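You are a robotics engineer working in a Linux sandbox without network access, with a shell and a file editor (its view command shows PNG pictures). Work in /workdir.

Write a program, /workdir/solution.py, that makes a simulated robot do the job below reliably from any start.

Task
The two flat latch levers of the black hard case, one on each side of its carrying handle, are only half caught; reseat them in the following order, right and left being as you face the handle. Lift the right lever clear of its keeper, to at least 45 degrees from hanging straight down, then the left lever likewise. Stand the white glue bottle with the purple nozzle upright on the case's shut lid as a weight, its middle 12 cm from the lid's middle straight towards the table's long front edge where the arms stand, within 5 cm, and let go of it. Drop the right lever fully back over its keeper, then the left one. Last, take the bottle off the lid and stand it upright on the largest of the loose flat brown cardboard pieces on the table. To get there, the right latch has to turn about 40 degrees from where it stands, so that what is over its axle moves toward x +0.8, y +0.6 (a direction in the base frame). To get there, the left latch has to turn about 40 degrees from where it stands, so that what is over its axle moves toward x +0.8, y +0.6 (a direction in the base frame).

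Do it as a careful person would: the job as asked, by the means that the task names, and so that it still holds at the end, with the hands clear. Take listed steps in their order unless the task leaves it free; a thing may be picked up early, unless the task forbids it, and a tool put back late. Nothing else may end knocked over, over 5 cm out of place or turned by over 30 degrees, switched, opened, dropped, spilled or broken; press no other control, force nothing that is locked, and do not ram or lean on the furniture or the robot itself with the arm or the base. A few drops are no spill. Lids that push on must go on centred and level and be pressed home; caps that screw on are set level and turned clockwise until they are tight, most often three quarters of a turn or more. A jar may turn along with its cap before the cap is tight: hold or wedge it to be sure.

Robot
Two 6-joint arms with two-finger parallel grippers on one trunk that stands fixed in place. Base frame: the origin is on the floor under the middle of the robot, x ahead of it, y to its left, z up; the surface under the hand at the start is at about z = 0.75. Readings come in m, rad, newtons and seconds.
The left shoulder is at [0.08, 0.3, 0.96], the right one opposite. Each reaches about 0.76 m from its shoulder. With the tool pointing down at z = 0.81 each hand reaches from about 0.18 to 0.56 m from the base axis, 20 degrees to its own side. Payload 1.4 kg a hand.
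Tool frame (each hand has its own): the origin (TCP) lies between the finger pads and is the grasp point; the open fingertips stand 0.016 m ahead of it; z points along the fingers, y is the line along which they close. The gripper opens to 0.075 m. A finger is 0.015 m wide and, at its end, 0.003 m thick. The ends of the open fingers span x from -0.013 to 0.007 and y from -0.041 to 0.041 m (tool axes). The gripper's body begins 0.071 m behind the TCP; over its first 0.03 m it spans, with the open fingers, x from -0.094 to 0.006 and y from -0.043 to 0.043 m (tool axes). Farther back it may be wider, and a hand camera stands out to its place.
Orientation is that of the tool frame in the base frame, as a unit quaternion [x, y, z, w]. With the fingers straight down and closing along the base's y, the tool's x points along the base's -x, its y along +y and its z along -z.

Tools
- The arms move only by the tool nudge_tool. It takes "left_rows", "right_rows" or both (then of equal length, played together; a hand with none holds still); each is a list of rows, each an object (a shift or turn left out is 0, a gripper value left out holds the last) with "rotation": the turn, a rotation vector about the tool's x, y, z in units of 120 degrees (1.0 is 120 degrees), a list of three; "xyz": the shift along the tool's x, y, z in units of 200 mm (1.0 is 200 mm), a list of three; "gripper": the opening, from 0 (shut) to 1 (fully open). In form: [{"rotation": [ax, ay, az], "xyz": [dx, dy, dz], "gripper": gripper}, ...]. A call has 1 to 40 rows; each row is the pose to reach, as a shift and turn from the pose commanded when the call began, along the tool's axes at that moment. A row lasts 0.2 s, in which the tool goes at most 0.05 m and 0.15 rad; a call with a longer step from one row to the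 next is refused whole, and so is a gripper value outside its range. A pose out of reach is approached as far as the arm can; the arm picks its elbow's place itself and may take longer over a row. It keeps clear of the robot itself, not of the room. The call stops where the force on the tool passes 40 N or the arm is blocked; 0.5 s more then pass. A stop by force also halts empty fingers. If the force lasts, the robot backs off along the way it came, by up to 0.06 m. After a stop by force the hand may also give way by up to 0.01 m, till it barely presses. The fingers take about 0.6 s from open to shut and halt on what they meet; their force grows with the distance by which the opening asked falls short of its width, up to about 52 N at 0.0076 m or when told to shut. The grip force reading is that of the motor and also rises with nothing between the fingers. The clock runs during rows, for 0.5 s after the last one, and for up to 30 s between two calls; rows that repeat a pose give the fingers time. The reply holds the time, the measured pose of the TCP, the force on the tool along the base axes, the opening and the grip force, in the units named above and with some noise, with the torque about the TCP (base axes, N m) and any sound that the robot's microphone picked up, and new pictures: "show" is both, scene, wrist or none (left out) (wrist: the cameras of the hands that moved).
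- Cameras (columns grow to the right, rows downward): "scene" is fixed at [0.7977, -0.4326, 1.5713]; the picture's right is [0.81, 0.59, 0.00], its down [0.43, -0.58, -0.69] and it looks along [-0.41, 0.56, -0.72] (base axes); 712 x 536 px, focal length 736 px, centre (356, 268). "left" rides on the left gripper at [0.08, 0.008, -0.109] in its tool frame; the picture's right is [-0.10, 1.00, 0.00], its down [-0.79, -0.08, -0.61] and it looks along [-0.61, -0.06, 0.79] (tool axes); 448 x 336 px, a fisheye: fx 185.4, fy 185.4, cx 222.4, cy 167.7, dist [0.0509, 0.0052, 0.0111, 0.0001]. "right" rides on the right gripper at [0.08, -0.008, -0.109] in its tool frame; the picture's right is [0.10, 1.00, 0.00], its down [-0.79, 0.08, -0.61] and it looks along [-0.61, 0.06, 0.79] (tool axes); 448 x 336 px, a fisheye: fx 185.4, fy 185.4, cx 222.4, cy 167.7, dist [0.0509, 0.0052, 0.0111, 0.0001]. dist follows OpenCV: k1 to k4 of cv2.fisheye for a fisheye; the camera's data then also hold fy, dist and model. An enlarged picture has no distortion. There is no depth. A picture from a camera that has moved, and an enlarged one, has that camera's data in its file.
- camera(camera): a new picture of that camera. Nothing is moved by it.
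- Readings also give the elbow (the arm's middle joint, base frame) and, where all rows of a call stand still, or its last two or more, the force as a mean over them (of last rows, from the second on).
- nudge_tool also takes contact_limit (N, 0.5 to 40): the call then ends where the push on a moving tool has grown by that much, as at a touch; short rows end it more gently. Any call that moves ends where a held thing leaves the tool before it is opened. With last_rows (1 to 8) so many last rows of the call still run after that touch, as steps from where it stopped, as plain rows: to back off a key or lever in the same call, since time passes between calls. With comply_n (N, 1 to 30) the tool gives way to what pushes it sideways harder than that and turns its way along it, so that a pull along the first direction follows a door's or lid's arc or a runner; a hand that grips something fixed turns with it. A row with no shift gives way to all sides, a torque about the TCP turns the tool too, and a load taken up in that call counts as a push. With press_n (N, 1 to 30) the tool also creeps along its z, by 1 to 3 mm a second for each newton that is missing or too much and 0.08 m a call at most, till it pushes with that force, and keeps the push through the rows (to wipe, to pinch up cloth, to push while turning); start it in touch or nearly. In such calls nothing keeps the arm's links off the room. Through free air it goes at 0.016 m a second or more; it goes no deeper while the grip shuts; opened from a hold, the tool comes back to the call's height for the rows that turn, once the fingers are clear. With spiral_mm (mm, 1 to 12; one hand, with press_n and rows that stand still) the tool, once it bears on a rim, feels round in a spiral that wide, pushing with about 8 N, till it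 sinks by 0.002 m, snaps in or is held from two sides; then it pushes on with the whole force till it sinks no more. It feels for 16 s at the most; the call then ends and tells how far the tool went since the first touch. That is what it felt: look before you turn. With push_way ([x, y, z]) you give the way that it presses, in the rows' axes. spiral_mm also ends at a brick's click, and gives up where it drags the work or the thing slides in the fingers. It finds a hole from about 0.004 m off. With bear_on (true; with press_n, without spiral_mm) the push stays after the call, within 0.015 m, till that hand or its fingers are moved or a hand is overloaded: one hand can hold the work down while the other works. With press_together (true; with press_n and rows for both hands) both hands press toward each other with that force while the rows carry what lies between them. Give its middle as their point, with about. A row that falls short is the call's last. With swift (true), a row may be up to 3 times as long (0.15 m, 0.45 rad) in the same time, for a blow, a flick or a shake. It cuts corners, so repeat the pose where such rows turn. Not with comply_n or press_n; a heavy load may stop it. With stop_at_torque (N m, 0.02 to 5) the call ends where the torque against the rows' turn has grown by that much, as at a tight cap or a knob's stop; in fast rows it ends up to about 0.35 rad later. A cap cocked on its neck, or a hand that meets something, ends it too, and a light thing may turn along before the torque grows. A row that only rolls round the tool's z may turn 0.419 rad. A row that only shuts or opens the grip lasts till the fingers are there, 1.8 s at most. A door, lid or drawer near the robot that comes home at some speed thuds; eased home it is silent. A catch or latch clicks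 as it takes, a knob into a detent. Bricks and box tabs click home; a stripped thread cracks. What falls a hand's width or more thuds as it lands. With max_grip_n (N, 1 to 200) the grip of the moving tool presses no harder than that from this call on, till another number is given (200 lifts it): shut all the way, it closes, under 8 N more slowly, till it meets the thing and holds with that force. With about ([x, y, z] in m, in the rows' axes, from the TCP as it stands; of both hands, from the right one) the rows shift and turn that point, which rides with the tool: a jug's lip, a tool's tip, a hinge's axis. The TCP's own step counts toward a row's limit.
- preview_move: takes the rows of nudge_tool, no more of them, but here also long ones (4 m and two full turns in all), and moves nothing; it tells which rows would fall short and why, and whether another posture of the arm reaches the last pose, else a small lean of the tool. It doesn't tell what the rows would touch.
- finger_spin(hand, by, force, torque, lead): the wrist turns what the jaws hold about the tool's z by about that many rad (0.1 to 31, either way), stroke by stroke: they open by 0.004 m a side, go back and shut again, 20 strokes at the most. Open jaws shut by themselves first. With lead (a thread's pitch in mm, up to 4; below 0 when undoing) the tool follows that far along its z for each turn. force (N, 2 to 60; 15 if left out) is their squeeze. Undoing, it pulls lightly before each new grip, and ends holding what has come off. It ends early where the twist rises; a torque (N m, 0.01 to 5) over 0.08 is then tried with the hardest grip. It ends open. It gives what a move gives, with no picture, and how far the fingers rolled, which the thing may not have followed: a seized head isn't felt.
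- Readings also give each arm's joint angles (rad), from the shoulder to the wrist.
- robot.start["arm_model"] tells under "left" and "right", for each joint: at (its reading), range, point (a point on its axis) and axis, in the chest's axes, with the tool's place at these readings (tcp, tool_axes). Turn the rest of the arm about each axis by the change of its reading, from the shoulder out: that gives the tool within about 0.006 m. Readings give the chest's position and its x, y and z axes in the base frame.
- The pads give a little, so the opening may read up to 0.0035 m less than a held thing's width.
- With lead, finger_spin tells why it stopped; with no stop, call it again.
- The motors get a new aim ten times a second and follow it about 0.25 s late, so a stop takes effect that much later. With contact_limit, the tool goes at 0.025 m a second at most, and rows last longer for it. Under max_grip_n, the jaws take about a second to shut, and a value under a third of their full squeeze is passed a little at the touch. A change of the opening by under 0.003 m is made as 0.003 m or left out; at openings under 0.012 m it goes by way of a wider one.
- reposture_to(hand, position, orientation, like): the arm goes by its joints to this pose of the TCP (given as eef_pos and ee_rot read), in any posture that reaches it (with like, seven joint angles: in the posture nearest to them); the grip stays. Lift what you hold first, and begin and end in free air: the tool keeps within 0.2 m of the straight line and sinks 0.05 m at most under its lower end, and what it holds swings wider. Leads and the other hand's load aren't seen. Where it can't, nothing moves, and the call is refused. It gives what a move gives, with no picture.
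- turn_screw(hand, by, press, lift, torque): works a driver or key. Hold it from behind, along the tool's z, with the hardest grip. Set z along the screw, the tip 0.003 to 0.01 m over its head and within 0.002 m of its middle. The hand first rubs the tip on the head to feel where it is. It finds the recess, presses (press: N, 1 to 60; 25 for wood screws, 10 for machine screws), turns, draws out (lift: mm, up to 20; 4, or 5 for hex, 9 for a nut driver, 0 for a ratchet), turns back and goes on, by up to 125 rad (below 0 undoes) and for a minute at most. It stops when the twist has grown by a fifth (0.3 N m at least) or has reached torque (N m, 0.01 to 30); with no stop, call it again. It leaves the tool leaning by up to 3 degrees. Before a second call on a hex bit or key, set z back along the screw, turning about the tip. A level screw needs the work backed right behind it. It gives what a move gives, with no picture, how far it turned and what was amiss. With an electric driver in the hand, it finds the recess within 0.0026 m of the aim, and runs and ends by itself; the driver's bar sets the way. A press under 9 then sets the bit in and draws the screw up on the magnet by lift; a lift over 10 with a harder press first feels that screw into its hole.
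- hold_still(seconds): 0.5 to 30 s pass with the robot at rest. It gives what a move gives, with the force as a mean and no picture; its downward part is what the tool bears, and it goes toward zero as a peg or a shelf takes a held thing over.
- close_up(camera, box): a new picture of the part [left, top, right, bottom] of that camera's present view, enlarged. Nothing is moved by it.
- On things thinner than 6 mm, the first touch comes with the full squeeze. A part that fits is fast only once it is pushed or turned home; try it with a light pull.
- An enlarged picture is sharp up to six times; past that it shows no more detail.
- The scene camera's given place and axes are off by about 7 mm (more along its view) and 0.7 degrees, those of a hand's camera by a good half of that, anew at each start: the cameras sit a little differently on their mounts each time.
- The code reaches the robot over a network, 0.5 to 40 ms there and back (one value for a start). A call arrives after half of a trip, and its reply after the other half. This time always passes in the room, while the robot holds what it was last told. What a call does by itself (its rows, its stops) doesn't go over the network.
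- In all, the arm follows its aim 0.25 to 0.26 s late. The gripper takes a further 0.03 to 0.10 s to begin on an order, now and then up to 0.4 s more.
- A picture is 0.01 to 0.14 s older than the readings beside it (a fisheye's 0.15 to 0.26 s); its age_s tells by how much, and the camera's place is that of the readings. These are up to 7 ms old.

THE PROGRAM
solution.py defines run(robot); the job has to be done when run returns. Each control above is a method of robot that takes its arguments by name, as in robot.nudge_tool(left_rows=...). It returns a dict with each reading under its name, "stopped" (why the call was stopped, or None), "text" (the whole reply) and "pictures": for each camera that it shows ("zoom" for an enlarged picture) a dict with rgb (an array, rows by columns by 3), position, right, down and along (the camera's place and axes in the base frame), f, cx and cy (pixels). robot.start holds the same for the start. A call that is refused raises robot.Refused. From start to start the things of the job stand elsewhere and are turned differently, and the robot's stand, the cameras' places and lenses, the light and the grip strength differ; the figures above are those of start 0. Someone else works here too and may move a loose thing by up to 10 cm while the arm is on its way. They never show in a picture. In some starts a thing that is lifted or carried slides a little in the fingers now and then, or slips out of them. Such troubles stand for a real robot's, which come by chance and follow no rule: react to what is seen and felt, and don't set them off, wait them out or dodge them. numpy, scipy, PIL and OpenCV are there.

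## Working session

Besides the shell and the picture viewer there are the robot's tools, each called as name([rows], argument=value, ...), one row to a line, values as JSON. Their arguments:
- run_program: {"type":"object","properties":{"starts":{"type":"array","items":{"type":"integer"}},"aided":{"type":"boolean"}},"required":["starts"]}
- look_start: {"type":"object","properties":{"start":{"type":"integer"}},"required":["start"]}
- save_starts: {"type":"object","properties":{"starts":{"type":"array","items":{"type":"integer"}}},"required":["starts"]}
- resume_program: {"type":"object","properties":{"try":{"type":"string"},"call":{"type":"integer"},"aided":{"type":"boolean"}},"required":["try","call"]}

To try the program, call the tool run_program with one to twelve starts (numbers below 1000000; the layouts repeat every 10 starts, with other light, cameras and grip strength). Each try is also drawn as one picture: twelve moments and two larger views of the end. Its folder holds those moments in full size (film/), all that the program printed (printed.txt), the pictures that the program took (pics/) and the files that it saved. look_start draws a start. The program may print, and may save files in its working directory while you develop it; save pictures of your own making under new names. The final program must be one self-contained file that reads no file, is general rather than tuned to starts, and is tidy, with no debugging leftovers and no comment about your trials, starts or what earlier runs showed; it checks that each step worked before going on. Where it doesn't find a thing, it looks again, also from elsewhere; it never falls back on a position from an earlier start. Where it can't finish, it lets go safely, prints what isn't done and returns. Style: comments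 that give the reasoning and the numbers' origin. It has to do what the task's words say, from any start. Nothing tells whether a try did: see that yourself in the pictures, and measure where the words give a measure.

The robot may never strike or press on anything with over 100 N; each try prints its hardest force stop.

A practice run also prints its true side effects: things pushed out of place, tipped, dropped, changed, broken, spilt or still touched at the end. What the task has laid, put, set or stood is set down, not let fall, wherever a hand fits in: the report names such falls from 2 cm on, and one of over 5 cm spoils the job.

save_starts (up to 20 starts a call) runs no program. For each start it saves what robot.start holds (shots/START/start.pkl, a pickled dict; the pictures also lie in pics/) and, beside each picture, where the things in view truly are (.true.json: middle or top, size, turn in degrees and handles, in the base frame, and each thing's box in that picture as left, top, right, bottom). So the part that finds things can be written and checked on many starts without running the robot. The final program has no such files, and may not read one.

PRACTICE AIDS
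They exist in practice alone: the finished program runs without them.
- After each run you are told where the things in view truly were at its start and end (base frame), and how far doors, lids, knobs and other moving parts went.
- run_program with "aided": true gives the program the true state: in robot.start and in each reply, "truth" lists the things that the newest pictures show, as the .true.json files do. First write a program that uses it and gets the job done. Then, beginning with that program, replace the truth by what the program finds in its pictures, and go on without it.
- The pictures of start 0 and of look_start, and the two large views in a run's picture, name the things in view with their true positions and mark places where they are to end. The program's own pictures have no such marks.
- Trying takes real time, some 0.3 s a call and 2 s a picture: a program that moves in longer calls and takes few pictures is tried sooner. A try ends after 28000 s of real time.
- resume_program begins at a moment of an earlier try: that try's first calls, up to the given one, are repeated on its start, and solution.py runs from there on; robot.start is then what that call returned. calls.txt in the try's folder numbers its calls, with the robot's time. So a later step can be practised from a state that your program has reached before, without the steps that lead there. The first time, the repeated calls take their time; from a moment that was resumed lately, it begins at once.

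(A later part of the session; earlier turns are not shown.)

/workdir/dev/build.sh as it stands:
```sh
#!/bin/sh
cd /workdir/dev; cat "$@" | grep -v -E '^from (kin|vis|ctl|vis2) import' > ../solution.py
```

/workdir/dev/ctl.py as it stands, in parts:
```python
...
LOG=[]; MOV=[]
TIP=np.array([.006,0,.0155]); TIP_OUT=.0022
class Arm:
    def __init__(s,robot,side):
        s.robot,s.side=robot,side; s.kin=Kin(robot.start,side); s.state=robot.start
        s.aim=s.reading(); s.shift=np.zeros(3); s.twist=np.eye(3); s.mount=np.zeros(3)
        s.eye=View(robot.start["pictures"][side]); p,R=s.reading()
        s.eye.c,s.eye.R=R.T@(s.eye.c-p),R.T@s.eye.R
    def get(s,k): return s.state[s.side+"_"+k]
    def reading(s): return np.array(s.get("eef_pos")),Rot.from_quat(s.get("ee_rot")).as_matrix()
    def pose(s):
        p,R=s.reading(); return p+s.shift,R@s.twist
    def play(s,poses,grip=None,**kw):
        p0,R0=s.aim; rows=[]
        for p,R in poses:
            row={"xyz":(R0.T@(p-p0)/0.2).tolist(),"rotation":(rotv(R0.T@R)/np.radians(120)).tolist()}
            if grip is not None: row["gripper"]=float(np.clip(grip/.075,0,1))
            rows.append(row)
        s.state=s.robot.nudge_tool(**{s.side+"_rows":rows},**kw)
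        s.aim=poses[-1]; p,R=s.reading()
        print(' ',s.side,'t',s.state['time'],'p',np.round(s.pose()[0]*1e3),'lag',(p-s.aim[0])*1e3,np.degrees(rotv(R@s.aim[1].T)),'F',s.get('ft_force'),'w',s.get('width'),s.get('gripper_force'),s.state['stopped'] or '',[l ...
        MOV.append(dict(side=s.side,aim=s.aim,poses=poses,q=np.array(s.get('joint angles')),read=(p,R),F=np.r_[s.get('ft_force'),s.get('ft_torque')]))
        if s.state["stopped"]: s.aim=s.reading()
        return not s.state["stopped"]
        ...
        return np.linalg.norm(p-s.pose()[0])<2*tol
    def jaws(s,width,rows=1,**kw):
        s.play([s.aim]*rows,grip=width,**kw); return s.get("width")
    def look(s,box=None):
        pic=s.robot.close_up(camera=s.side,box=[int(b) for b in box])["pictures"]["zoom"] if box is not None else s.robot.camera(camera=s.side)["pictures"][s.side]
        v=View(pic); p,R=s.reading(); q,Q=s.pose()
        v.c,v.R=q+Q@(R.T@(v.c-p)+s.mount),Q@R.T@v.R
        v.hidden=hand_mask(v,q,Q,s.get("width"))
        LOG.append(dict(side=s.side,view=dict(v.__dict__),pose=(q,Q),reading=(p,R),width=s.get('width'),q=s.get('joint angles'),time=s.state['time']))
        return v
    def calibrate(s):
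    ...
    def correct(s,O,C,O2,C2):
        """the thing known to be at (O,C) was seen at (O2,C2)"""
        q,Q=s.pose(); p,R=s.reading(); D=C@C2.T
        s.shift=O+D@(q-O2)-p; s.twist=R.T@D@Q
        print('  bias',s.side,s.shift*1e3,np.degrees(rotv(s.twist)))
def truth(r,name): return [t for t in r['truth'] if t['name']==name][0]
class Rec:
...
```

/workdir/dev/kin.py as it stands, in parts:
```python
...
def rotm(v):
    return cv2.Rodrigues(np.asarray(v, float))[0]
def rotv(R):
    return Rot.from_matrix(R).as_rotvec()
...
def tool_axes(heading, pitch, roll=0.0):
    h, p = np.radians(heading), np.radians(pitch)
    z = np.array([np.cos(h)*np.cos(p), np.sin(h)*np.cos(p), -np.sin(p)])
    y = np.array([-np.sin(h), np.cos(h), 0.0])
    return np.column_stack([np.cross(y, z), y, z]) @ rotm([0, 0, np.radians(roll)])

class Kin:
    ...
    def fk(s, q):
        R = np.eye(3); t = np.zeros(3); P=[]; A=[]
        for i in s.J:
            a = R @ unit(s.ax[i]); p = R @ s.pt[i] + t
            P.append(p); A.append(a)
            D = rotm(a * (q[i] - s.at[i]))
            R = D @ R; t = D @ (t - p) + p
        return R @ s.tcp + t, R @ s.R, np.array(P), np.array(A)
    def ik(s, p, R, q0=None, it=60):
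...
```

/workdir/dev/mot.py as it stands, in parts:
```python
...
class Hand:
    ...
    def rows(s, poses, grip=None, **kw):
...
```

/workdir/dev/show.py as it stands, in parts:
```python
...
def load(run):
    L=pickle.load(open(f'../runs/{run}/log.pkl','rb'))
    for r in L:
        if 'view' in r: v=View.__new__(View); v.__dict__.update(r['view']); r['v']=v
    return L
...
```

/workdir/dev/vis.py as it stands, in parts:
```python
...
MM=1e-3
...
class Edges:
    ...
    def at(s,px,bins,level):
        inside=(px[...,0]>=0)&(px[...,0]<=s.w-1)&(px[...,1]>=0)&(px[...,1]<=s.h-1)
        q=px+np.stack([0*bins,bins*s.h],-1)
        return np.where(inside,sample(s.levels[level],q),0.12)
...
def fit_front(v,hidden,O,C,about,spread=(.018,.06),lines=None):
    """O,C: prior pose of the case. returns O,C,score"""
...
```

```bash
cd /workdir/dev && python3 - <<'EOF'
s=open('ctl.py').read()
a=s.index("    def play("); b=s.index("    def jaws(")
new='''    def joints(s): return s.kin.ik(*s.reading(),s.get("joint angles"))[0]
    def solve(s,p,R,q=None): return s.kin.ik(p-s.shift,R@s.twist.T,q)
    def play(s,aims,grip=None,**kw):
        poses=[]
        for p,R in aims: poses+=between(*(poses[-1] if poses else s.aim),p,R,.045,.14)
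        for i in range(0,len(poses),40):
            p0,R0=s.aim; rows=[]
            for p,R in poses[i:i+40]:
                row={"xyz":(R0.T@(p-p0)/0.2).tolist(),"rotation":(rotv(R0.T@R)/np.radians(120)).tolist()}
                if grip is not None: row["gripper"]=float(np.clip(grip/.075,0,1))
                rows.append(row)
            s.state=s.robot.nudge_tool(**{s.side+"_rows":rows},**kw)
            s.aim=(p,R); p,R=s.reading()
            print(' ',s.side[0],'t',s.state['time'],'p',np.round(s.pose()[0]*1e3),'err',(s.pose()[0]-s.goal)*1e3,'lag',(p-s.aim[0])*1e3,'%.1fd'%np.degrees(np.linalg.norm(rotv(R@s.aim[1].T))),'F',s.get('ft_force'),'w',s.get('width'),s.get('gripper_force'),s.state['stopped'] or '',[l for l in s.state['text'].split('\\n') if not l.startswith(('left_','right_','time','chest')) and 'allow a turn' not in l] or '')
            if s.state["stopped"]: s.aim=s.reading(); return False
        return True
    def home(s,p,R):
        s.state=s.robot.reposture_to(hand=s.side,position=p.tolist(),orientation=Rot.from_matrix(R).as_quat().tolist(),like=s.get('joint angles')); s.aim=(p,R)
    def follow(s,qs,push=None,trim=0,**kw):
        q0=s.joints(); aims=[]; lead=np.zeros(7)
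        for k,q in enumerate(qs):
            d=q-q0; lead=np.where(abs(d)>.002,np.sign(d),lead); q0=np.where(abs(d)>.002,q,q0)
            qa=q+lead*FRICTION
            if push is not None:
                p,R,P,A=s.kin.fk(q); qa[s.kin.J]+=np.cross(A,p-P)@np.broadcast_to(push,(len(qs),3))[k]/STIFF
            p,R=s.kin.fk(qa)[:2]; aims.append((p+trim,R))
        s.goal=s.kin.fk(qs[-1])[0]+s.shift
        return s.play(aims,**kw)
    def path(s,poses):
        qs=[s.joints()]
        for p,R in poses: qs.append(s.solve(p,R,qs[-1])[0])
        return qs[1:]
    def line(s,p,R,step=.02,**kw): return s.follow(s.path(between(*s.pose(),p,R,step,.08)),**kw)
    def travel(s,p,R,pace=1.,**kw):
        q0=s.joints(); q1,e=s.solve(p,R,q0); assert e<.003,e
        n=int(np.ceil(max(np.linalg.norm(p-s.pose()[0])/.028,abs(q1-q0).max()/.09)/pace))+1
        t=np.linspace(0,1,n+1)[1:]; t=t*t*(3-2*t)
        return s.follow([q0+(q1-q0)*k for k in t],**kw)
    def settle(s,p,R,tol=.002,tries=3,**kw):
        trim=np.zeros(3)
        for i in range(tries):
            e=p-s.pose()[0]
            if np.linalg.norm(e)<tol: break
            if not s.line(p,R,trim=trim,**kw): return False
            trim=trim+.7*np.clip(p-s.pose()[0],-.004,.004)
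        return np.linalg.norm(p-s.pose()[0])<2*tol
'''
s=s[:a]+new+s[b:]
s=s.replace("class Arm:",'''FRICTION=np.array([3,11,0,8,6,8,5.5])*1e-3; STIFF=np.array([80,80,80,15,15,15.])
def between(p0,R0,p,R,step,turn):
    w=rotv(R@R0.T); n=int(max(1,np.ceil(np.linalg.norm(p-p0)/step),np.ceil(np.linalg.norm(w)/turn)))
    return [(p0+(p-p0)*i/n,rotm(w*i/n)@R0) for i in range(1,n+1)]
class Arm:''').replace("s.aim=s.reading(); s.shift","s.goal=np.zeros(3); s.aim=s.reading(); s.shift")
open('ctl.py','w').write(s)
EOF
cat > e5.py <<'EOF'
import pickle
WIDE=(104,30,344,270)
def pin(deg,s=39,t=5.4):
    th=np.radians(deg); return np.array([-s*np.sin(th)-t*np.cos(th),0,130-s*np.cos(th)+t*np.sin(th)])*MM
def tangent(deg): return np.array([-np.cos(np.radians(deg)),0,np.sin(np.radians(deg))])
PAD=np.array([-.002,0,.012]); NOSE=np.array([-.002,0,.016])
def sight(A,O,C,y,spread):
    v=A.look(WIDE); O2,C2,q,x,vis=fit_front(v,v.hidden,O,C,np.array([0,y,.09]),spread)
    print('  fit %.2f %.2f'%(q,vis),x[:3]*1e3,np.degrees(x[3:])); LOG[-1]['fit']=(O2,C2)
    A.correct(O,C,O2,C2)
def reach_pitch(A,O,C,y,most):
    for pitch in range(most,5,-3):
        R=tool_axes(35,pitch); q,e=A.solve(O+C@[.005,y,.095]-R@PAD,R)
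        if e<1e-3 and q[3]>.55: return R
def lift(A,O,C,y):
    R=reach_pitch(A,O,C,y,30); at=lambda P:O+C@(P+np.array([0,y,0]))-R@PAD
    A.travel(at([-.09,0,.25]),R,grip=.075); A.line(at([-.06,0,.105]),R)
    sight(A,O,C,y,(.018,.06))
    A.settle(at(pin(19.6)+[-.018,0,0]),R,grip=.05)
    sight(A,O,C,y,(.005,.02))
    A.settle(at(pin(19.6)),R,step=.006,tries=2)
    A.jaws(0,max_grip_n=6); A.look(WIDE)
    p0=A.pose()[0]-C@pin(19.6); th=19.6
    for i in range(5):
        ts=np.linspace(th,min(th+22,63),5)[1:]
        A.follow(A.path([(p0+C@pin(t),R) for t in ts]),push=np.array([C@tangent(t)*(2+i) for t in ts]))
        d=C.T@(A.pose()[0]-p0)-[0,0,.13]; th=np.degrees(np.arctan2(-d[0],-d[2]))-7.9
        print('  theta %.1f r %.1f'%(th,np.hypot(d[0],d[2])*1e3)); A.look(WIDE)
        if th>56: break
    A.line(*A.pose()); A.jaws(.045,max_grip_n=30)
    A.line(at([-.085,0,.125]),R); A.jaws(.075); sight(A,O,C,y,(.008,.03))
    A.line(at([-.09,0,.25]),R)
def shut(A,O,C,y):
    R=reach_pitch(A,O,C,y,30); at=lambda P:O+C@(P+np.array([0,y,0]))-R@NOSE
    A.travel(at([-.09,0,.25]),R,grip=.075); A.line(at([-.085,0,.125]),R)
    sight(A,O,C,y,(.01,.04))
    A.jaws(0,max_grip_n=20); A.line(at([-.07,0,.15]),R); A.settle(at([-.034,0,.142]),R,.003)
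    A.follow(A.path([(at(pin(t,36,9)),R) for t in np.linspace(75,10,12)])); A.look(WIDE)
    for f in (2,4,6,8,11):
        A.line(at(pin(0,36,10)),R,push=C@[f,0,-.5*f]); print('  f',f,'nose',C.T@(A.pose()[0]+A.pose()[1]@NOSE-O)*1e3); A.look(WIDE)
        if A.robot.truth[A.side+' latch']['now']<1: break
    A.line(at([-.06,0,.105]),R); A.jaws(.075); sight(A,O,C,y,(.008,.03))
    A.line(at([-.09,0,.25]),R)
def tb(robot,name='glue bottle'):
    t=truth(robot.camera(camera='scene'),name); print('   TRUE',name,t['centre'],t['yaw'],t['tilt']); return np.array(t['centre']),t['yaw']
def pick(A,robot,base):
    for k in range(2):
        c,yaw=tb(robot); g=np.r_[c[:2],base+.085]; best=None
        for h in (yaw,yaw+180):
          for dh in (0,-10,10):
            R=tool_axes(h+dh,28); q,e=A.solve(g,R); e+=A.solve(g-R[:,2]*.09,R)[1]
            if e<1e-3 and (best is None or abs(q[5]-1.57)+abs(dh)*.03<best[0]): best=(abs(q[5]-1.57)+abs(dh)*.03,R)
        R=best[1]
        if k==0: A.travel(np.r_[(g-R[:,2]*.11)[:2],max(1.02,base+.14)],R,grip=.075)
        A.line(g-R[:,2]*.09,R); A.look(WIDE); A.look()
    A.line(g,R,step=.012); A.look(WIDE); A.jaws(0,max_grip_n=30); A.look(WIDE); tb(robot)
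    h=A.pose()[0][2]-base
    A.line(A.pose()[0]+[0,0,.03],R,step=.01); A.look(); tb(robot)
    return h,R
def put(A,robot,xy,base,h,R,zhigh):
    A.line(np.r_[A.pose()[0][:2],zhigh],A.pose()[1],push=np.array([0,0,2.8])); tb(robot)
    A.travel(np.r_[xy,zhigh],R,pace=.7,push=np.array([0,0,2.8])); A.look(); tb(robot)
    A.line(np.r_[xy,base+h+.015],R,push=np.array([0,0,2.8])); A.look(); tb(robot)
    A.line(np.r_[xy,base+h-.008],R,step=.004); A.look(); tb(robot)
    A.jaws(.075); tb(robot)
    A.line(A.pose()[0]-R[:,2]*.1,R); A.look(WIDE); tb(robot)
def run(robot):
  robot=Rec(robot)
  try:
    L=Arm(robot,'left'); Rr=Arm(robot,'right')
    O=(np.array(truth(robot.start,'left latch')['pivot'])+truth(robot.start,'right latch')['pivot'])/2-[0,0,.13]; C=rotm([0,0,np.radians(35)])
    park={A:(np.array([.33,y,1.05]),tool_axes(0,60)) for A,y in ((L,.3),(Rr,-.33))}
    for A in (L,Rr): A.calibrate(); A.home(A.pose()[0]+[0,0,.12],A.pose()[1])
    lift(Rr,O,C,-.1163); Rr.travel(*park[Rr]); lift(L,O,C,.1163)
    h,R=pick(L,robot,.75)
    spot=(O+C@[.1716,0,0])[:2]-[.12,0]
    put(L,robot,spot,.914,h,tool_axes(-10,25),.914+h+.05); L.travel(*park[L])
    shut(Rr,O,C,-.1163); Rr.travel(*park[Rr]); shut(L,O,C,.1163); L.travel(*park[L])
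    h,R=pick(L,robot,.914)
    c,_=tb(robot,'cardboard sheet')
    put(L,robot,c[:2],.753,h,tool_axes(np.degrees(np.arctan2(c[1]-.3,c[0]-.06)),35),.914+h+.05); L.line(L.pose()[0]+[0,0,.12],L.pose()[1])
  finally:
    pickle.dump(LOG,open('log.pkl','wb'))
EOF
./build.sh kin.py vis.py ctl.py e5.py
```

```text
(no output)
```

run_program(starts=[2], aided=true)

```text
start 2: the program ran to its end; ended at 159 s after 157 calls; force stops 0; side effects: none; picture: runs/007_start2/film.png
truly, at the start (base frame, m): right latch middle [0.686, -0.058, 0.86], turned to 19.6 degrees (shut 0.0, open 70.0); left latch middle [0.553, 0.132, 0.86], turned to 19.6 degrees (shut 0.0, open 70.0); glue bottle middle [0.478, -0.051, 0.837], turned -91.0 degrees; case lid middle [0.769, 0.142, 0.898], turned to 0.4 degrees (shut 0.0, open 112.0); cardboard sheet middle [0.36, 0.166, 0.751], turned -25.0 degrees; pencil middle [0.48, 0.34, 0.754], turned -70.0 degrees; cardboard offcut middle [0.471, 0.521, 0.751], turned -130.0 degrees; pen pot middle [0.61, 0.46, 0.799], turned -90.0 degrees; cardboard offcut middle [0.391, 0.619, 0.751], turned -65.0 degrees; carrying handle middle [0.627, 0.042, 0.793], turned to 0.0 degrees (shut 0.0, open 90.0); wooden ball middle [0.724, -0.192, 0.778], turned -90.0 degrees; eraser middle [0.515, 0.635, 0.756], turned -105.0 degrees; mug middle [0.63, 0.62, 0.797], turned 40.0 degrees; case computer middle [0.771, 0.143, 0.806], turned -55.0 degrees; wooden ball middle [0.805, -0.407, 0.86], turned 89.0 degrees; craft stick middle [0.495, -0.7, 0.751], turned -78.0 degrees
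truly, at the end (base frame, m): right latch middle [0.69, -0.055, 0.858], turned to 6.9 degrees (shut 0.0, open 70.0); left latch middle [0.557, 0.135, 0.858], turned to 6.9 degrees (shut 0.0, open 70.0); glue bottle middle [0.359, 0.165, 0.84], turned -23.0 degrees; case lid middle [0.769, 0.142, 0.898], turned to 0.3 degrees (shut 0.0, open 112.0); cardboard sheet middle [0.36, 0.166, 0.751], turned -25.0 degrees; pencil middle [0.48, 0.34, 0.754], turned -70.0 degrees; carrying handle middle [0.627, 0.042, 0.793], turned to -0.0 degrees (shut 0.0, open 90.0)
truly, parts that move: right latch turns from 0 (shut) to 70 (open) degrees: 19.6 at the start, 6.9 to 56.2 on the way, 6.9 at the end; left latch turns from 0 (shut) to 70 (open) degrees: 19.6 at the start, 6.9 to 58.3 on the way, 6.9 at the end; case lid turns from 0 (shut) to 112 (open) degrees: 0.4 at the start, 0.3 to 0.5 on the way, 0.3 at the end; carrying handle turns from 0 (shut) to 90 (open) degrees: 0 at the start, 0 to 0 on the way, -0 at the end
6.3] [-2.   1.2  3.4]
  l t 131.0 p [ 476.   78. 1006.] err [ 0.3 -0.3 -0.4] lag [ 0.7 -0.  -8.2] 1.3d F [-1.2, 2.4, -2.3] w 0.0747 0.0  
  l t 134.3 p [ 330.  300. 1050.] err [-0.3 -0.4 -0. ] lag [ 3.4 -0.1  0.4] 0.2d F [2.1, -1.8, 1.9] w 0.0747 0.0  
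   TRUE glue bottle [0.65, 0.134, 0.998] -11.0 0
  l t 137.1 p [ 555.  153. 1052.] err [ 0.6  0.9 -1.7] lag [-2.3  2.4 -1. ] 0.6d F [-3.5, 2.4, -1.9] w 0.0747 0.1  
  l t 138.1 p [ 571.  149. 1039.] err [-0.5  0.2 -1.9] lag [-3.7  0.7 -0.9] 0.7d F [-6.2, 1.5, -2.1] w 0.0747 0.1  
   TRUE glue bottle [0.65, 0.134, 0.998] -11.0 0
  l t 139.1 p [ 573.  149. 1042.] err [1.1 0.1 0.6] lag [ 1.2  0.1 -6.2] 0.8d F [-3.4, 0.1, -2.2] w 0.0747 0.1  
  l t 141.3 p [649. 134. 997.] err [-1.3 -0.4 -1.8] lag [-2.5 -0.9  2.4] 0.4d F [-6.6, 2.0, -1.6] w 0.0747 0.1  
  l t 143.2 p [650. 134. 999.] err [-0.1  0.5  0.4] lag [-1.3  0.   4.6] 0.5d F [-5.1, 2.2, -0.2] w 0.0412 29.8  
   TRUE glue bottle [0.65, 0.131, 0.998] -12.0 0
      TRUTH nudge_tool [6.9, 6.9, 0.3]
  l t 144.4 p [ 642.  137. 1014.] err [ -8.    2.1 -15.4] lag [ -7.3   2.2 -24.4] 4.2d F [-9.3, 2.4, -5.5] w 0.0412 29.8  
   TRUE glue bottle [0.641, 0.133, 1.012] -12.0 4
   TRUE cardboard sheet [0.36, 0.166, 0.751] -25.0 0
  l t 145.4 p [ 641.  136. 1052.] err [-0.8 -0.1  2.9] lag [ -6.5   1.5 -18.3] 3.3d F [-10.4, 2.6, -6.4] w 0.0412 29.9  
   TRUE glue bottle [0.641, 0.133, 1.051] -12.0 3
  l t 149.8 p [ 355.  167. 1048.] err [-4.7  1.4 -1.6] lag [ -6.5   4.6 -16.2] 4.0d F [4.8, 0.2, 1.1] w 0.0412 30.3  
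   TRUE glue bottle [0.356, 0.167, 1.047] -24.0 8
  l t 152.3 p [357. 166. 851.] err [-3.2  0.2 -2.3] lag [-10.1   3.8 -10.5] 3.7d F [-0.2, -0.7, 0.6] w 0.0412 30.1  
   TRUE glue bottle [0.357, 0.166, 0.852] -24.0 8
  l t 154.1 p [366. 163. 840.] err [ 6.2 -3.2 10.1] lag [ 9.5 -4.5 14.8] 3.0d F [-2.7, -1.6, 8.2] w 0.0412 29.1  
   TRUE glue bottle [0.367, 0.162, 0.842] -25.0 4
  l t 155.9 p [367. 162. 841.] err [ 6.6 -3.8 10.7] lag [ 9.9 -5.1 15.4] 3.3d F [0.3, -0.8, 0.0] w 0.075 0.1  ["left hand out of reach, approached as far as the arm can: row 1 (row 1: the arm can't take that pose from this posture; short by 0.0 m and 0.052 rad)"]
   TRUE glue bottle [0.359, 0.165, 0.84] -23.0 0
  l t 157.7 p [290. 197. 900.] err [-1.7  1.5  1.9] lag [-3.9  0.4 -3. ] 3.7d F [0.8, -0.4, -0.2] w 0.075 0.1  
   TRUE glue bottle [0.359, 0.165, 0.84] -23.0 0
  l t 159.5 p [ 280.  201. 1013.] err [-9.7  4.3 -7.1] lag [-10.3   4.5  -6.9] 3.5d F [-1.2, -1.7, -4.2] w 0.075 0.0
```

```bash
cd /workdir; cut -c1-150 runs/007_start2/printed.txt | sed -e 's/  */ /g' | awk 'NR>4 && NR<150' | grep -v -E '^ [lr] t (2[0-9]|3[0-4]|9[0-9]|10[0-9])\.' 
```

```text
 r t 8.0 p [637. -93. 860.] err [ 0.2 -0.7 0.6] lag [-1.7 -2. 3. ] 0.3d F [-8.6, -2.3, 1.7] w 0.075 0.1 
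 fit 0.69 0.68 [ 8.2 2.9 -6.9] [-3.9 -0.7 2.2]
 bias right [-5.6 -6. 7.6] [-0. 0.7 4.4]
 r t 9.5 p [657. -80. 850.] err [ 0.7 -1.2 1. ] lag [ 0.7 -1.6 5.8] 0.6d F [-10.3, -4.7, 2.8] w 0.0499 0.0 
 fit 0.72 0.56 [1.7 1.1 3.6] [-0.2 -0.2 -0.4]
 bias right [-6.1 -8.1 4.2] [-0.5 0.9 4.4]
 r t 11.5 p [672. -70. 852.] err [ 0.9 -0.9 2.2] lag [ 1.3 -1.7 7.1] 0.8d F [-6.8, -2.8, 1.2] w 0.0499 0.1 
 r t 12.2 p [672. -69. 849.] err [ 0.6 -0.4 -0.6] lag [ 3.1 -1.7 7.8] 0.7d F [-3.0, -0.9, 1.3] w 0.0499 0.0 
 r t 14.5 p [671. -69. 849.] err [ 0.5 -0.1 -0.7] lag [ 3. -1.4 7.7] 0.7d F [-1.9, -1.3, 1.6] w 0.0279 9.7 
 TRUTH nudge_tool [35.8, 19.6, 0.4]
 r t 15.9 p [665. -77. 857.] err [ 2.8 -2. -1.3] lag [ 0.3 0.3 -12.8] 1.0d F [9.3, 3.7, -3.0] w 0.0279 9.3 
 theta 39.0 r 39.4
 TRUTH nudge_tool [56.1, 19.6, 0.5]
 r t 17.2 p [657. -82. 868.] err [ 1.1 -2.9 -1. ] lag [ -4.1 -1.8 -22.5] 2.6d F [9.0, 2.2, -3.3] w 0.0279 9.2 
 theta 60.0 r 40.4
 TRUTH nudge_tool [56.2, 19.6, 0.5]
 r t 18.0 p [657. -82. 867.] err [-0.2 -0. -1.4] lag [-0.2 -0. -1.4] 0.2d F [1.3, 0.3, -0.1] w 0.0279 9.2 
 TRUTH nudge_tool [55.5, 19.6, 0.4]
 r t 18.9 p [657. -82. 867.] err [-0.3 -0.1 -1.3] lag [-0.3 -0.1 -1.3] 0.2d F [0.4, 0.6, -1.1] w 0.045 0.1 
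 fit 0.67 0.81 [-2.8 -5.3 -0.6] [ 0.3 0. -0.2]
 bias right [-6.8 -2.3 4.8] [-0.5 0.8 4.1]
 fit 0.66 0.57 [-0.6 -4. 5.1] [-3.9 -0.6 0.5]
 bias left [-1.4 3.5 -4.1] [-1.5 0.6 3.6]
 fit 0.72 0.48 [-0.1 0.5 1.8] [ 0.2 -1.1 -0.1]
 bias left [-0.9 3.2 -5. ] [-1.5 1.7 3.3]
 l t 36.1 p [537. 121. 850.] err [-0.6 -0.7 0.3] lag [-2.9 0.1 3.3] 0.5d F [-3.7, 2.0, 0.5] w 0.0499 0.0 
 TRUTH nudge_tool [55.5, 19.3, 0.4]
 l t 38.9 p [538. 122. 849.] err [0.7 0.2 0.1] lag [-1.6 1. 3.1] 0.5d F [-2.0, 0.3, 2.3] w 0.0282 5.6 
 TRUTH nudge_tool [55.5, 36.6, 0.5]
 l t 40.3 p [530. 114. 857.] err [ 0.9 -1.2 -2.1] lag [ 3.1 2.9 -9.6] 0.7d F [5.4, -1.5, -6.0] w 0.0279 4.5 
 theta 39.2 r 40.7
 TRUTH nudge_tool [55.5, 58.2, 0.5]
 l t 41.6 p [522. 109. 870.] err [-0.7 -2.1 -0.7] lag [ -5.1 5.3 -20. ] 2.9d F [-2.4, 3.7, -4.2] w 0.0279 4.8 
 theta 61.2 r 41.3
 TRUTH nudge_tool [55.5, 58.3, 0.5]
 l t 42.4 p [522. 110. 868.] err [ 0.1 0.3 -1.3] lag [ 0.1 0.3 -1.3] 0.1d F [-0.7, 0.3, -0.8] w 0.0279 4.4 
 l t 43.1 p [522. 110. 868.] err [ 0.2 0.6 -1.2] lag [ 0.2 0.6 -1.2] 0.2d F [0.5, 0.8, -1.1] w 0.045 0.0 
 l t 44.2 p [482. 84. 878.] err [-1.2 0.6 -1.4] lag [-2.5 2.4 -9.1] 1.5d F [1.7, -0.1, -3.6] w 0.045 0.2 
 l t 45.2 p [482. 84. 879.] err [-0.7 0.4 -0.1] lag [-2. 2.2 -7.8] 1.3d F [1.2, -0.9, -1.1] w 0.075 0.2 
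 fit 0.66 0.69 [-4.6 -2. 0.1] [-0.3 0.6 0.1]
 bias left [ 1.4 7.2 -6.1] [-1.5 1.1 3.7]
 l t 47.7 p [ 479. 80. 1004.] err [ 0.3 -0.3 -0.6] lag [ 1.1 1. -7.6] 1.0d F [0.5, 0.1, -1.9] w 0.075 0.0 
 TRUE glue bottle [0.478, -0.051, 0.837] -91.0 0
 l t 55.0 p [ 480. 46. 1019.] err [-0.1 -0.4 -1.3] lag [-1.3 -0.6 0.7] 0.4d F [-5.7, -1.0, -1.9] w 0.075 0.1 
 l t 57.1 p [478. 29. 877.] err [-1. 0.7 -0.2] lag [1.3 0.5 7.7] 0.8d F [0.6, 0.5, 2.2] w 0.075 0.1 
 TRUE glue bottle [0.478, -0.051, 0.837] -91.0 0
 l t 57.9 p [481. 29. 877.] err [ 1.3 0.8 -0.7] lag [-1.3 1.6 1.6] 0.2d F [-4.9, 0.8, 0.2] w 0.075 0.2 
 l t 60.1 p [478. -50. 835.] err [-0.3 1. 0. ] lag [-1.8 2.7 3.2] 0.3d F [-6.5, 4.8, 2.5] w 0.075 0.1 
 l t 62.3 p [478. -52. 836.] err [ 0.4 -0.6 0.7] lag [-1.1 1.1 3.9] 0.4d F [-1.8, 1.1, 1.0] w 0.0418 28.6 
 TRUE glue bottle [0.481, -0.052, 0.838] -91.0 2
 l t 63.6 p [473. -46. 846.] err [ -5.8 5.7 -19.6] lag [ -7.9 6.7 -27.3] 4.0d F [-1.3, 0.0, -5.6] w 0.0418 29.2 
 TRUE glue bottle [0.475, -0.046, 0.847] -90.0 5
 l t 66.4 p [ 473. -43. 1048.] err [ 0.6 2.4 -1.6] lag [ 0. 5.1 -14.3] 2.5d F [-12.4, 5.6, -8.7] w 0.0418 29.4 
 TRUE glue bottle [0.476, -0.046, 1.05] -90.0 5
 l t 70.4 p [ 647. 141. 1043.] err [-1.9 -0.5 -6.8] lag [ -5.6 -2.5 -38.3] 6.1d F [-0.5, -0.3, -4.9] w 0.0418 29.3 
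 TRUE glue bottle [0.647, 0.134, 1.04] -10.0 1
 l t 71.4 p [ 647. 141. 1012.] err [-2.1 -0.8 -3. ] lag [ -8.1 0.9 -21.3] 4.4d F [0.5, -0.5, 0.1] w 0.0418 29.3 
 TRUE glue bottle [0.646, 0.134, 1.01] -10.0 1
 TRUTH nudge_tool [55.4, 58.3, 0.3]
 l t 73.1 p [650. 141. 998.] err [ 1.3 -0.5 6.4] lag [ 1.1 -2.3 15.2] 1.8d F [0.2, -1.4, 2.8] w 0.0415 27.6 
 TRUE glue bottle [0.65, 0.134, 0.998] -11.0 0
 l t 75.0 p [650. 140. 999.] err [ 1.1 -1.8 7.2] lag [ 0.9 -3.6 16. ] 1.8d F [0.1, -0.7, 0.1] w 0.075 0.0 
 TRUE glue bottle [0.65, 0.134, 0.998] -11.0 0
 l t 76.7 p [ 561. 157. 1038.] err [ 0.1 1.5 -3. ] lag [ 3.2 0.9 -3.7] 0.4d F [-1.0, 1.6, -2.9] w 0.075 0.1 
 TRUE glue bottle [0.65, 0.134, 0.998] -11.0 0
 l t 79.9 p [ 328. 299. 1050.] err [-1.9 -0.9 0.2] lag [ 1.8 -0.6 0.5] 0.4d F [-2.8, -2.6, -3.9] w 0.075 0.1 
 r t 83.2 p [ 609. -112. 1005.] err [-0.7 0.1 -0.8] lag [-2.5 -3.3 0.7] 0.9d F [-5.6, -1.1, -0.7] w 0.075 0.0 
 r t 85.2 p [ 612. -110. 880.] err [-1. -1.1 -0.8] lag [ 1.3 -1.2 7.7] 0.4d F [1.2, -1.4, 1.0] w 0.075 0.0 
 fit 0.70 0.78 [ 0.1 3. -2.7] [ 0. -0.2 0.3]
 bias right [-5.4 -4.3 7.8] [-0.2 1.1 4.2]
 r t 89.9 p [ 614. -112. 882.] err [ 0.4 -2.7 0.6] lag [ 1.3 -0.8 6. ] 0.5d F [-1.3, 0.4, 1.2] w 0.0 9.6 
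 TRUTH nudge_tool [10.6, 58.2, 0.3]
 TRUTH nudge_tool [7.0, 58.2, 0.3]
 f 2 nose [ -14.5 -115.1 87.1]
 TRUTH close_up [6.9, 58.2, 0.3]
 f 4 nose [ -13.7 -113.8 87.3]
 f 6 nose [ -12.4 -112.9 86.6]
 f 8 nose [ -12.4 -112.9 86.8]
 f 11 nose [ -12.2 -112.5 86.6]
 fit 0.70 0.70 [ 1.3 -2. 3.8] [-0.2 0.7 -0.9]
 bias right [-7. -4.5 3.2] [-1.1 0.4 3.9]
 l t 110.1 p [ 478. 78. 1006.] err [ 1.7 -0.9 0.2] lag [-0.4 1.7 1.2] 0.5d F [-3.1, 6.0, -2.2] w 0.075 0.1 
 l t 112.2 p [479. 81. 880.] err [-0.6 -0.4 -0.8] lag [ 0.7 -2.2 6.8] 0.8d F [-1.8, -0.8, 2.9] w 0.075 0.0 
 fit 0.72 0.74 [ 2.2 2.1 -2.6] [ 0.2 0. -0.5]
 bias left [ 1.2 3.7 -3.4] [-1.8 1.1 3.3]
 l t 117.2 p [479. 79. 879.] err [-1.4 -2.6 -2. ] lag [ 0.1 -0.9 3. ] 0.4d F [-1.3, 0.4, 0.3] w 0.0 9.6 
 l t 118.1 p [492. 89. 905.] err [-0.3 -0.8 -0.9] lag [-2.5 0.5 -7.5] 1.2d F [0.5, -2.4, -1.7] w 0.0 9.7 
 l t 119.1 p [520. 112. 897.] err [-1.7 1.1 -1.7] lag [-0.4 -0.4 6.2] 0.8d F [-2.7, 0.8, 0.7] w 0.0 9.8 
 TRUTH nudge_tool [6.9, 11.9, 0.3]
 l t 122.0 p [537. 120. 852.] err [-0.5 -1.6 -0.5] lag [-2.8 -0.8 2.4] 0.4d F [-4.3, 2.9, 0.9] w 0.0 9.6 
 TRUTH nudge_tool [7.0, 6.9, 0.3]
 l t 122.8 p [538. 123. 846.] err [-3.4 -1.1 -3.9] lag [-3. -9.3 5.9] 1.4d F [-5.0, 0.8, 2.2] w 0.0 9.8 
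 f 2 nose [-13.6 117.2 89.9]
 l t 123.5 p [539. 124. 847.] err [-2.8 -0.5 -2.8] lag [ -9.6 -13.5 -2.8] 3.1d F [-6.8, 1.5, -0.1] w 0.0 9.6 
 f 4 nose [-12.7 117.5 91. ]
 l t 124.2 p [538. 125. 845.] err [-3.4 0.4 -5.2] lag [-10.8 -17.9 -3.3] 3.6d F [-7.5, 0.0, 1.3] w 0.0 9.3 
 f 6 nose [-12.7 118.6 88.6]
 l t 125.0 p [538. 125. 845.] err [-3.1 0.6 -5.3] lag [-13. -23.1 -6.7] 4.7d F [-5.1, -4.3, 1.7] w 0.0 9.8 
 f 8 nose [-12.3 118.7 88.5]
 l t 125.7 p [536. 129. 842.] err [-5. 4.3 -7.9] lag [-16.5 -29.1 -6.5] 6.0d F [-8.8, -5.1, 2.9] w 0.0 9.3 
 f 11 nose [-11.8 122.8 85.8]
 TRUTH nudge_tool [7.0, 7.0, 0.3]
 l t 127.1 p [500. 96. 859.] err [-0.4 0. -2.2] lag [ 1.8 -1.1 -5.2] 0.8d F [2.9, -2.4, -2.1] w 0.0 9.9 
 l t 128.2 p [499. 97. 859.] err [-1.5 1.5 -2.3] lag [ 0.7 0.4 -5.3] 0.9d F [2.5, -3.0, -1.4] w 0.0747 0.0 
 fit 0.73 0.58 [-0.1 -2.2 3. ] [-0.2 -0.1 -0.1]
 bias left [ 0.2 5.4 -6.3] [-2. 1.2 3.4]
 l t 131.0 p [ 476. 78. 1006.] err [ 0.3 -0.3 -0.4] lag [ 0.7 -0. -8.2] 1.3d F [-1.2, 2.4, -2.3] w 0.0747 0.0 
 l t 134.3 p [ 330. 300. 1050.] err [-0.3 -0.4 -0. ] lag [ 3.4 -0.1 0.4] 0.2d F [2.1, -1.8, 1.9] w 0.0747 0.0 
 TRUE glue bottle [0.65, 0.134, 0.998] -11.0 0
 l t 137.1 p [ 555. 153. 1052.] err [ 0.6 0.9 -1.7] lag [-2.3 2.4 -1. ] 0.6d F [-3.5, 2.4, -1.9] w 0.0747 0.1 
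 l t 138.1 p [ 571. 149. 1039.] err [-0.5 0.2 -1.9] lag [-3.7 0.7 -0.9] 0.7d F [-6.2, 1.5, -2.1] w 0.0747 0.1 
 TRUE glue bottle [0.65, 0.134, 0.998] -11.0 0
 l t 139.1 p [ 573. 149. 1042.] err [1.1 0.1 0.6] lag [ 1.2 0.1 -6.2] 0.8d F [-3.4, 0.1, -2.2] w 0.0747 0.1 
 l t 141.3 p [649. 134. 997.] err [-1.3 -0.4 -1.8] lag [-2.5 -0.9 2.4] 0.4d F [-6.6, 2.0, -1.6] w 0.0747 0.1 
 l t 143.2 p [650. 134. 999.] err [-0.1 0.5 0.4] lag [-1.3 0. 4.6] 0.5d F [-5.1, 2.2, -0.2] w 0.0412 29.8 
 TRUE glue bottle [0.65, 0.131, 0.998] -12.0 0
 TRUTH nudge_tool [6.9, 6.9, 0.3]
 l t 144.4 p [ 642. 137. 1014.] err [ -8. 2.1 -15.4] lag [ -7.3 2.2 -24.4] 4.2d F [-9.3, 2.4, -5.5] w 0.0412 29.8 
 TRUE glue bottle [0.641, 0.133, 1.012] -12.0 4
 TRUE cardboard sheet [0.36, 0.166, 0.751] -25.0 0
 l t 145.4 p [ 641. 136. 1052.] err [-0.8 -0.1 2.9] lag [ -6.5 1.5 -18.3] 3.3d F [-10.4, 2.6, -6.4] w 0.0412 29.9 
 TRUE glue bottle [0.641, 0.133, 1.051] -12.0 3
 l t 149.8 p [ 355. 167. 1048.] err [-4.7 1.4 -1.6] lag [ -6.5 4.6 -16.2] 4.0d F [4.8, 0.2, 1.1] w 0.0412 30.3 
 TRUE glue bottle [0.356, 0.167, 1.047] -24.0 8
 l t 152.3 p [357. 166. 851.] err [-3.2 0.2 -2.3] lag [-10.1 3.8 -10.5] 3.7d F [-0.2, -0.7, 0.6] w 0.0412 30.1 
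 TRUE glue bottle [0.357, 0.166, 0.852] -24.0 8
```

```bash
cd /workdir; grep -n -E ' (79.9|76.7|83.2) s' runs/007_start2/calls.txt; cd dev; cat > e6.py <<'EOF'
def resume(robot,n):
    st=pickle.load(open(f'/workdir/shots/{n}/start.pkl','rb')); print([k for k in robot.start if k not in st],[k for k in st if k not in robot.start])
    s=dict(robot.start); s.setdefault('arm_model',st['arm_model']); s['pictures']={k:robot.camera(camera=k)['pictures'][k] for k in ('left','right')}
    robot.start=s
def run(robot):
  robot=Rec(robot)
  try:
    resume(robot,2)
    L=Arm(robot,'left'); Rr=Arm(robot,'right'); L.mount=np.array([-6.5,4.6,2.1])*MM; Rr.mount=np.array([-1.4,2.1,4.9])*MM
    O=np.array([.6285,.0435,.75]); C=rotm([0,0,np.radians(35)])
    park={A:(np.array([.33,y,1.05]),tool_axes(0,60)) for A,y in ((L,.3),(Rr,-.33))}
    for A,y in ((Rr,-.1163),(L,.1163)):
        A.home(*park[A])
        R=reach_pitch(A,O,C,y,30); at=lambda P:O+C@(P+np.array([0,y,0]))-R@NOSE
        nose=lambda:C.T@(A.pose()[0]+A.pose()[1]@NOSE-O)*1e3
        done=lambda:A.robot.truth[A.side+' latch']['now']<1
        A.travel(at([-.09,0,.25]),R,grip=.075); A.line(at([-.085,0,.125]),R)
        sight(A,O,C,y,(.018,.06))
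        A.jaws(0,max_grip_n=20); A.line(at([-.07,0,.15]),R); A.settle(at([-.034,0,.142]),R,.003)
        A.follow(A.path([(at(pin(t,36,9)),R) for t in np.linspace(75,10,12)])); A.look(WIDE)
        for f,d in ((2,1),(3,3),(4,5),(6,7),(8,9)):
            if done(): break
            A.line(at([-.0135,0,.099]),R,push=C@[f,0,-d]); print('  f',f,d,'nose',nose()); A.look(WIDE)
        if not done():
            A.line(at([-.03,0,.10]),R); A.line(at([-.03,0,.15]),R); A.settle(at([-.001,0,.15]),R); A.look(WIDE)
            for d in (0,2,4,6,8,11):
                A.line(at([-.001,0,.141]),R,push=C@[0,0,-d]); print('  top',d,'nose',nose()); A.look(WIDE)
                if done(): break
        A.line(at([-.06,0,.125]),R); A.jaws(.075); sight(A,O,C,y,(.008,.03))
        A.line(at([-.09,0,.25]),R); A.travel(*park[A])
  finally:
    pickle.dump(LOG,open('log.pkl','wb'))
EOF
./build.sh kin.py vis.py ctl.py e5.py e6.py
```

```text
73:73 76.7 s nudge_tool
74:74 76.7 s close_up
76:76 79.9 s nudge_tool
77:77 83.2 s nudge_tool
```

resume_program(try="007_start2", call=76, aided=true)

```text
start 2: the program ran to its end; ended at 139 s after 53 calls; force stops 0; side effects: none; picture: runs/008_start2/film.png
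truly, at the start (base frame, m): right latch middle [0.686, -0.058, 0.86], turned to 19.6 degrees (shut 0.0, open 70.0); left latch middle [0.553, 0.132, 0.86], turned to 19.6 degrees (shut 0.0, open 70.0); glue bottle middle [0.478, -0.051, 0.837], turned -91.0 degrees; case lid middle [0.769, 0.142, 0.898], turned to 0.4 degrees (shut 0.0, open 112.0); cardboard sheet middle [0.36, 0.166, 0.751], turned -25.0 degrees; pencil middle [0.48, 0.34, 0.754], turned -70.0 degrees; cardboard offcut middle [0.471, 0.521, 0.751], turned -130.0 degrees; pen pot middle [0.61, 0.46, 0.799], turned -90.0 degrees; cardboard offcut middle [0.391, 0.619, 0.751], turned -65.0 degrees; carrying handle middle [0.627, 0.042, 0.793], turned to 0.0 degrees (shut 0.0, open 90.0); wooden ball middle [0.724, -0.192, 0.778], turned -90.0 degrees; eraser middle [0.515, 0.635, 0.756], turned -105.0 degrees; mug middle [0.63, 0.62, 0.797], turned 40.0 degrees; case computer middle [0.771, 0.143, 0.806], turned -55.0 degrees; wooden ball middle [0.805, -0.407, 0.86], turned 89.0 degrees; craft stick middle [0.495, -0.7, 0.751], turned -78.0 degrees
truly, at the end (base frame, m): right latch middle [0.692, -0.054, 0.856], turned to -0.0 degrees (shut 0.0, open 70.0); left latch middle [0.559, 0.137, 0.856], turned to -0.0 degrees (shut 0.0, open 70.0); glue bottle middle [0.65, 0.134, 0.997], turned -11.0 degrees; case lid middle [0.769, 0.142, 0.898], turned to 0.2 degrees (shut 0.0, open 112.0); cardboard sheet middle [0.36, 0.166, 0.751], turned -25.0 degrees; pencil middle [0.48, 0.34, 0.754], turned -70.0 degrees; cardboard offcut middle [0.471, 0.521, 0.751], turned -130.0 degrees; pen pot middle [0.61, 0.46, 0.799], turned -90.0 degrees; cardboard offcut middle [0.391, 0.619, 0.751], turned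 -65.0 degrees
truly, parts that move: right latch turns from 0 (shut) to 70 (open) degrees: 19.6 at the start, -0 to 56.2 on the way, -0 at the end; left latch turns from 0 (shut) to 70 (open) degrees: 19.6 at the start, -0 to 58.3 on the way, -0 at the end; case lid turns from 0 (shut) to 112 (open) degrees: 0.4 at the start, 0.1 to 0.5 on the way, 0.2 at the end; carrying handle turns from 0 (shut) to 90 (open) degrees: 0 at the start, 0 to 0 on the way, -0 at the end
61. 903.] err [1.1 0.1 5.4] lag [11.5  2.6 35.2] 4.7d F [4.6, 0.9, 4.7] w 0.0 9.8  
  top 2 nose [  -0.  -116.8  146.6]
      TRUTH close_up [6.9, 58.2, 0.3]
      TRUTH nudge_tool [-0.0, 58.2, 0.1]
  r t 105.9 p [684. -63. 901.] err [ 1.9 -1.9  3.8] lag [18.3  5.7 50.6] 7.5d F [-1.3, 0.0, 6.0] w 0.0 10.2  ['heard: click']
  top 4 nose [  -0.5 -119.1  144.9]
      TRUTH nudge_tool [0.0, 58.2, 0.2]
  r t 107.4 p [633. -94. 879.] err [-0.7  0.4 -2.4] lag [-0.6  1.3 -6.9] 0.9d F [9.5, 2.4, -1.7] w 0.0 9.8  
  r t 108.5 p [633. -94. 878.] err [-0.9  0.3 -2.8] lag [-0.8  1.2 -7.3] 1.0d F [2.4, 0.7, -1.3] w 0.0747 0.0  
  fit 0.69 0.72 [ 1.4 -2.9  3.4] [-0.2  0.3 -0.2]
  bias right [-8.1 -4.1  3.3] [-0.8  0.1  4.1]
  r t 111.0 p [ 610. -111. 1004.] err [ 0.3  1.  -2.2] lag [  0.2   1.7 -11. ] 1.1d F [-6.2, -0.5, -4.1] w 0.0747 0.2  
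  r t 114.4 p [ 330. -330. 1050.] err [-0.4 -0.2  0. ] lag [3.5 1.4 0.3] 0.6d F [3.6, -0.9, 3.6] w 0.0747 0.1  
  l t 118.4 p [ 477.   77. 1008.] err [ 1.  -1.4  1.8] lag [-1.2  1.2  3. ] 0.5d F [0.4, -1.3, 1.4] w 0.075 0.0  
  l t 120.4 p [479.  80. 880.] err [-1.1 -1.1 -0.9] lag [ 0.4 -3.   6.8] 0.9d F [-0.3, -0.9, 1.8] w 0.075 0.0  
  fit 0.71 0.71 [-1. -5.  4.] [-3.7 -0.8  0.6]
  bias left [-0.8  3.9 -2.3] [-1.3  0.8  3.5]
  l t 125.3 p [478.  86. 874.] err [-2.3  4.5 -6.9] lag [-0.  -1.3  3.1] 0.6d F [-2.1, 2.1, 0.2] w 0.0 9.3  
  l t 126.2 p [493.  88. 907.] err [ 0.4 -2.4  0.6] lag [-2.7 -0.4 -6.4] 1.1d F [2.5, -5.5, -1.2] w 0.0 9.9  
  l t 127.1 p [521. 110. 899.] err [-1.  -0.5  0.6] lag [ 0.3 -2.1  8.6] 1.2d F [-0.6, -1.1, 2.2] w 0.0 9.2  
      TRUTH nudge_tool [-0.0, 9.8, 0.2]
  l t 130.1 p [537. 120. 853.] err [-0.6 -1.5  0.2] lag [-2.9 -0.7  3.2] 0.2d F [-0.6, -0.8, 1.1] w 0.0 9.8  
      TRUTH nudge_tool [0.0, -0.0, 0.2]
  l t 130.8 p [540. 126. 855.] err [1.7 3.3 0.2] lag [-3.3 -2.6 -5.7] 1.0d F [-2.3, 1.4, -1.7] w 0.0 10.0  ['heard: click']
  f 2 1 nose [-10.2 118.2  99.2]
  l t 132.0 p [500.  96. 879.] err [-0.9  0.6 -2.4] lag [ -2.2   2.3 -10.2] 1.6d F [0.1, 2.5, -1.8] w 0.0 9.7  
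  l t 133.1 p [500.  96. 881.] err [-0.4  0.4  0.2] lag [-1.7  2.1 -7.6] 1.3d F [0.3, 0.5, -1.2] w 0.0747 0.2  
  fit 0.73 0.62 [-1.  -1.5  4. ] [-0.1 -0.4 -0.6]
  bias left [-0.2  5.2 -5.8] [-1.9  1.2  3.3]
  l t 135.6 p [ 476.   79. 1004.] err [-0.1  0.7 -2.3] lag [  0.3   1.  -10.1] 1.4d F [0.9, 1.3, -2.7] w 0.0747 0.0  
  l t 138.9 p [ 330.  299. 1050.] err [-0.2 -0.9 -0.1] lag [ 3.5 -0.6  0.2] 0.4d F [2.5, -2.3, -0.4] w 0.0747 0.0
```

```bash
cd /workdir; cut -c1-150 runs/008_start2/printed.txt | sed -e 's/  */ /g' | head -36; cd dev; python3 show.py 008_start2 "[1,3,6,7,8,10,13,14]" c
```

```text
["left joints allow a turn about the tool's z of", 'truth'] []
 TRUTH camera [55.4, 58.3, 0.3]
 r t 84.0 p [ 612. -112. 1011.] err [2.3 0.1 4.3] lag [ 0.5 -3.3 5.8] 0.9d F [1.6, -0.7, 0.8] w 0.075 0.1 
 r t 86.0 p [ 613. -111. 880.] err [-0.2 -1.7 -0.9] lag [ 2.1 -1.8 7.6] 0.7d F [-1.3, -0.4, 2.3] w 0.075 0.0 
 fit 0.69 0.80 [ 7.7 1. -6.5] [-3.7 -0.4 1.6]
 bias right [-5.4 -5.2 7.2] [-0.5 0.4 4. ]
 r t 90.7 p [ 607. -116. 887.] err [-6. -6.7 5.4] lag [ 1.7 -1.7 6.7] 0.6d F [-1.6, -0.3, 1.1] w 0.0 9.9 
 r t 91.6 p [ 626. -101. 906.] err [-0. -0.6 0.2] lag [-0.6 -1.1 4.6] 0.7d F [-9.9, -3.3, 0.1] w 0.0 9.9 
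 r t 92.5 p [655. -80. 899.] err [ 0.1 -0.3 1.2] lag [ 0.1 -1.2 5.9] 0.7d F [-10.6, -3.2, 0.0] w 0.0 9.7 
 TRUTH nudge_tool [10.1, 58.2, 0.3]
 r t 95.5 p [670. -71. 853.] err [-0.2 -1.6 0.3] lag [ 0.2 -2.4 5.2] 0.7d F [-6.4, -2.8, 1.0] w 0.0 9.9 
 TRUTH nudge_tool [6.9, 58.2, 0.3]
 r t 96.2 p [671. -68. 854.] err [-0.5 0.1 -1.6] lag [ 0.6 -4. 4.7] 0.6d F [-4.1, -1.4, 0.7] w 0.0 9.4 
 f 2 1 nose [ -13.8 -115.8 97.4]
 r t 97.2 p [670. -68. 852.] err [-2. -0.4 -3.3] lag [ 2.6 -2. 6.4] 0.6d F [1.4, 0.2, 1.9] w 0.0 9.5 
 f 3 3 nose [ -15.4 -115.5 95.5]
 r t 97.9 p [666. -66. 840.] err [ -6.4 1.7 -15.1] lag [ 3.9 -1.6 11.9] 1.3d F [-9.0, -2.8, 2.8] w 0.0 9.1 
 f 4 5 nose [ -18. -111. 83.4]
 r t 98.7 p [663. -66. 835.] err [ -8.5 2.2 -20.2] lag [ 3.7 -0.1 10.9] 1.2d F [-3.0, -1.5, 3.1] w 0.0 9.7 
 f 6 7 nose [ -19.5 -109.4 78.1]
 r t 99.6 p [656. -64. 820.] err [-15.6 3.8 -35.8] lag [ 2. -1. 6.] 0.8d F [2.5, 0.6, 0.8] w 0.0 10.1 
 f 8 9 nose [ -24.7 -103.9 62.2]
 r t 100.7 p [656. -77. 851.] err [-2.2 0.4 -5. ] lag [-2.4 1.2 -9.8] 1.2d F [11.4, 3.9, -2.9] w 0.0 9.9 
 r t 101.9 p [658. -78. 903.] err [-0.3 -0.7 -3.4] lag [ -2.3 0. -12.5] 1.1d F [-0.9, 0.0, -2.3] w 0.0 10.0 
 r t 102.8 p [683. -62. 909.] err [ 1. -1.3 2.5] lag [ 1.3 -2.2 7.5] 0.8d F [-9.9, -3.8, -0.3] w 0.0 9.7 
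 r t 103.5 p [683. -61. 907.] err [ 0.4 -0.4 0.8] lag [ 2.3 -2.3 9.6] 0.8d F [-1.7, -1.7, 1.3] w 0.0 9.6 
 TRUTH nudge_tool [7.0, 58.2, 0.3]
 r t 104.3 p [684. -62. 903.] err [ 1.8 -1.1 6.1] lag [ 2.7 0.6 15.7] 1.4d F [-5.9, -1.7, 2.6] w 0.0 9.9 
 top 0 nose [ -0.1 -118.4 147.2]
 r t 105.1 p [683. -61. 903.] err [1.1 0.1 5.4] lag [11.5 2.6 35.2] 4.7d F [4.6, 0.9, 4.7] w 0.0 9.8 
 top 2 nose [ -0. -116.8 146.6]
 TRUTH close_up [6.9, 58.2, 0.3]
 TRUTH nudge_tool [-0.0, 58.2, 0.1]
 r t 105.9 p [684. -63. 901.] err [ 1.9 -1.9 3.8] lag [18.3 5.7 50.6] 7.5d F [-1.3, 0.0, 6.0] w 0.0 10.2 ['heard: click']
 top 4 nose [ -0.5 -119.1 144.9]
 TRUTH nudge_tool [0.0, 58.2, 0.2]
```

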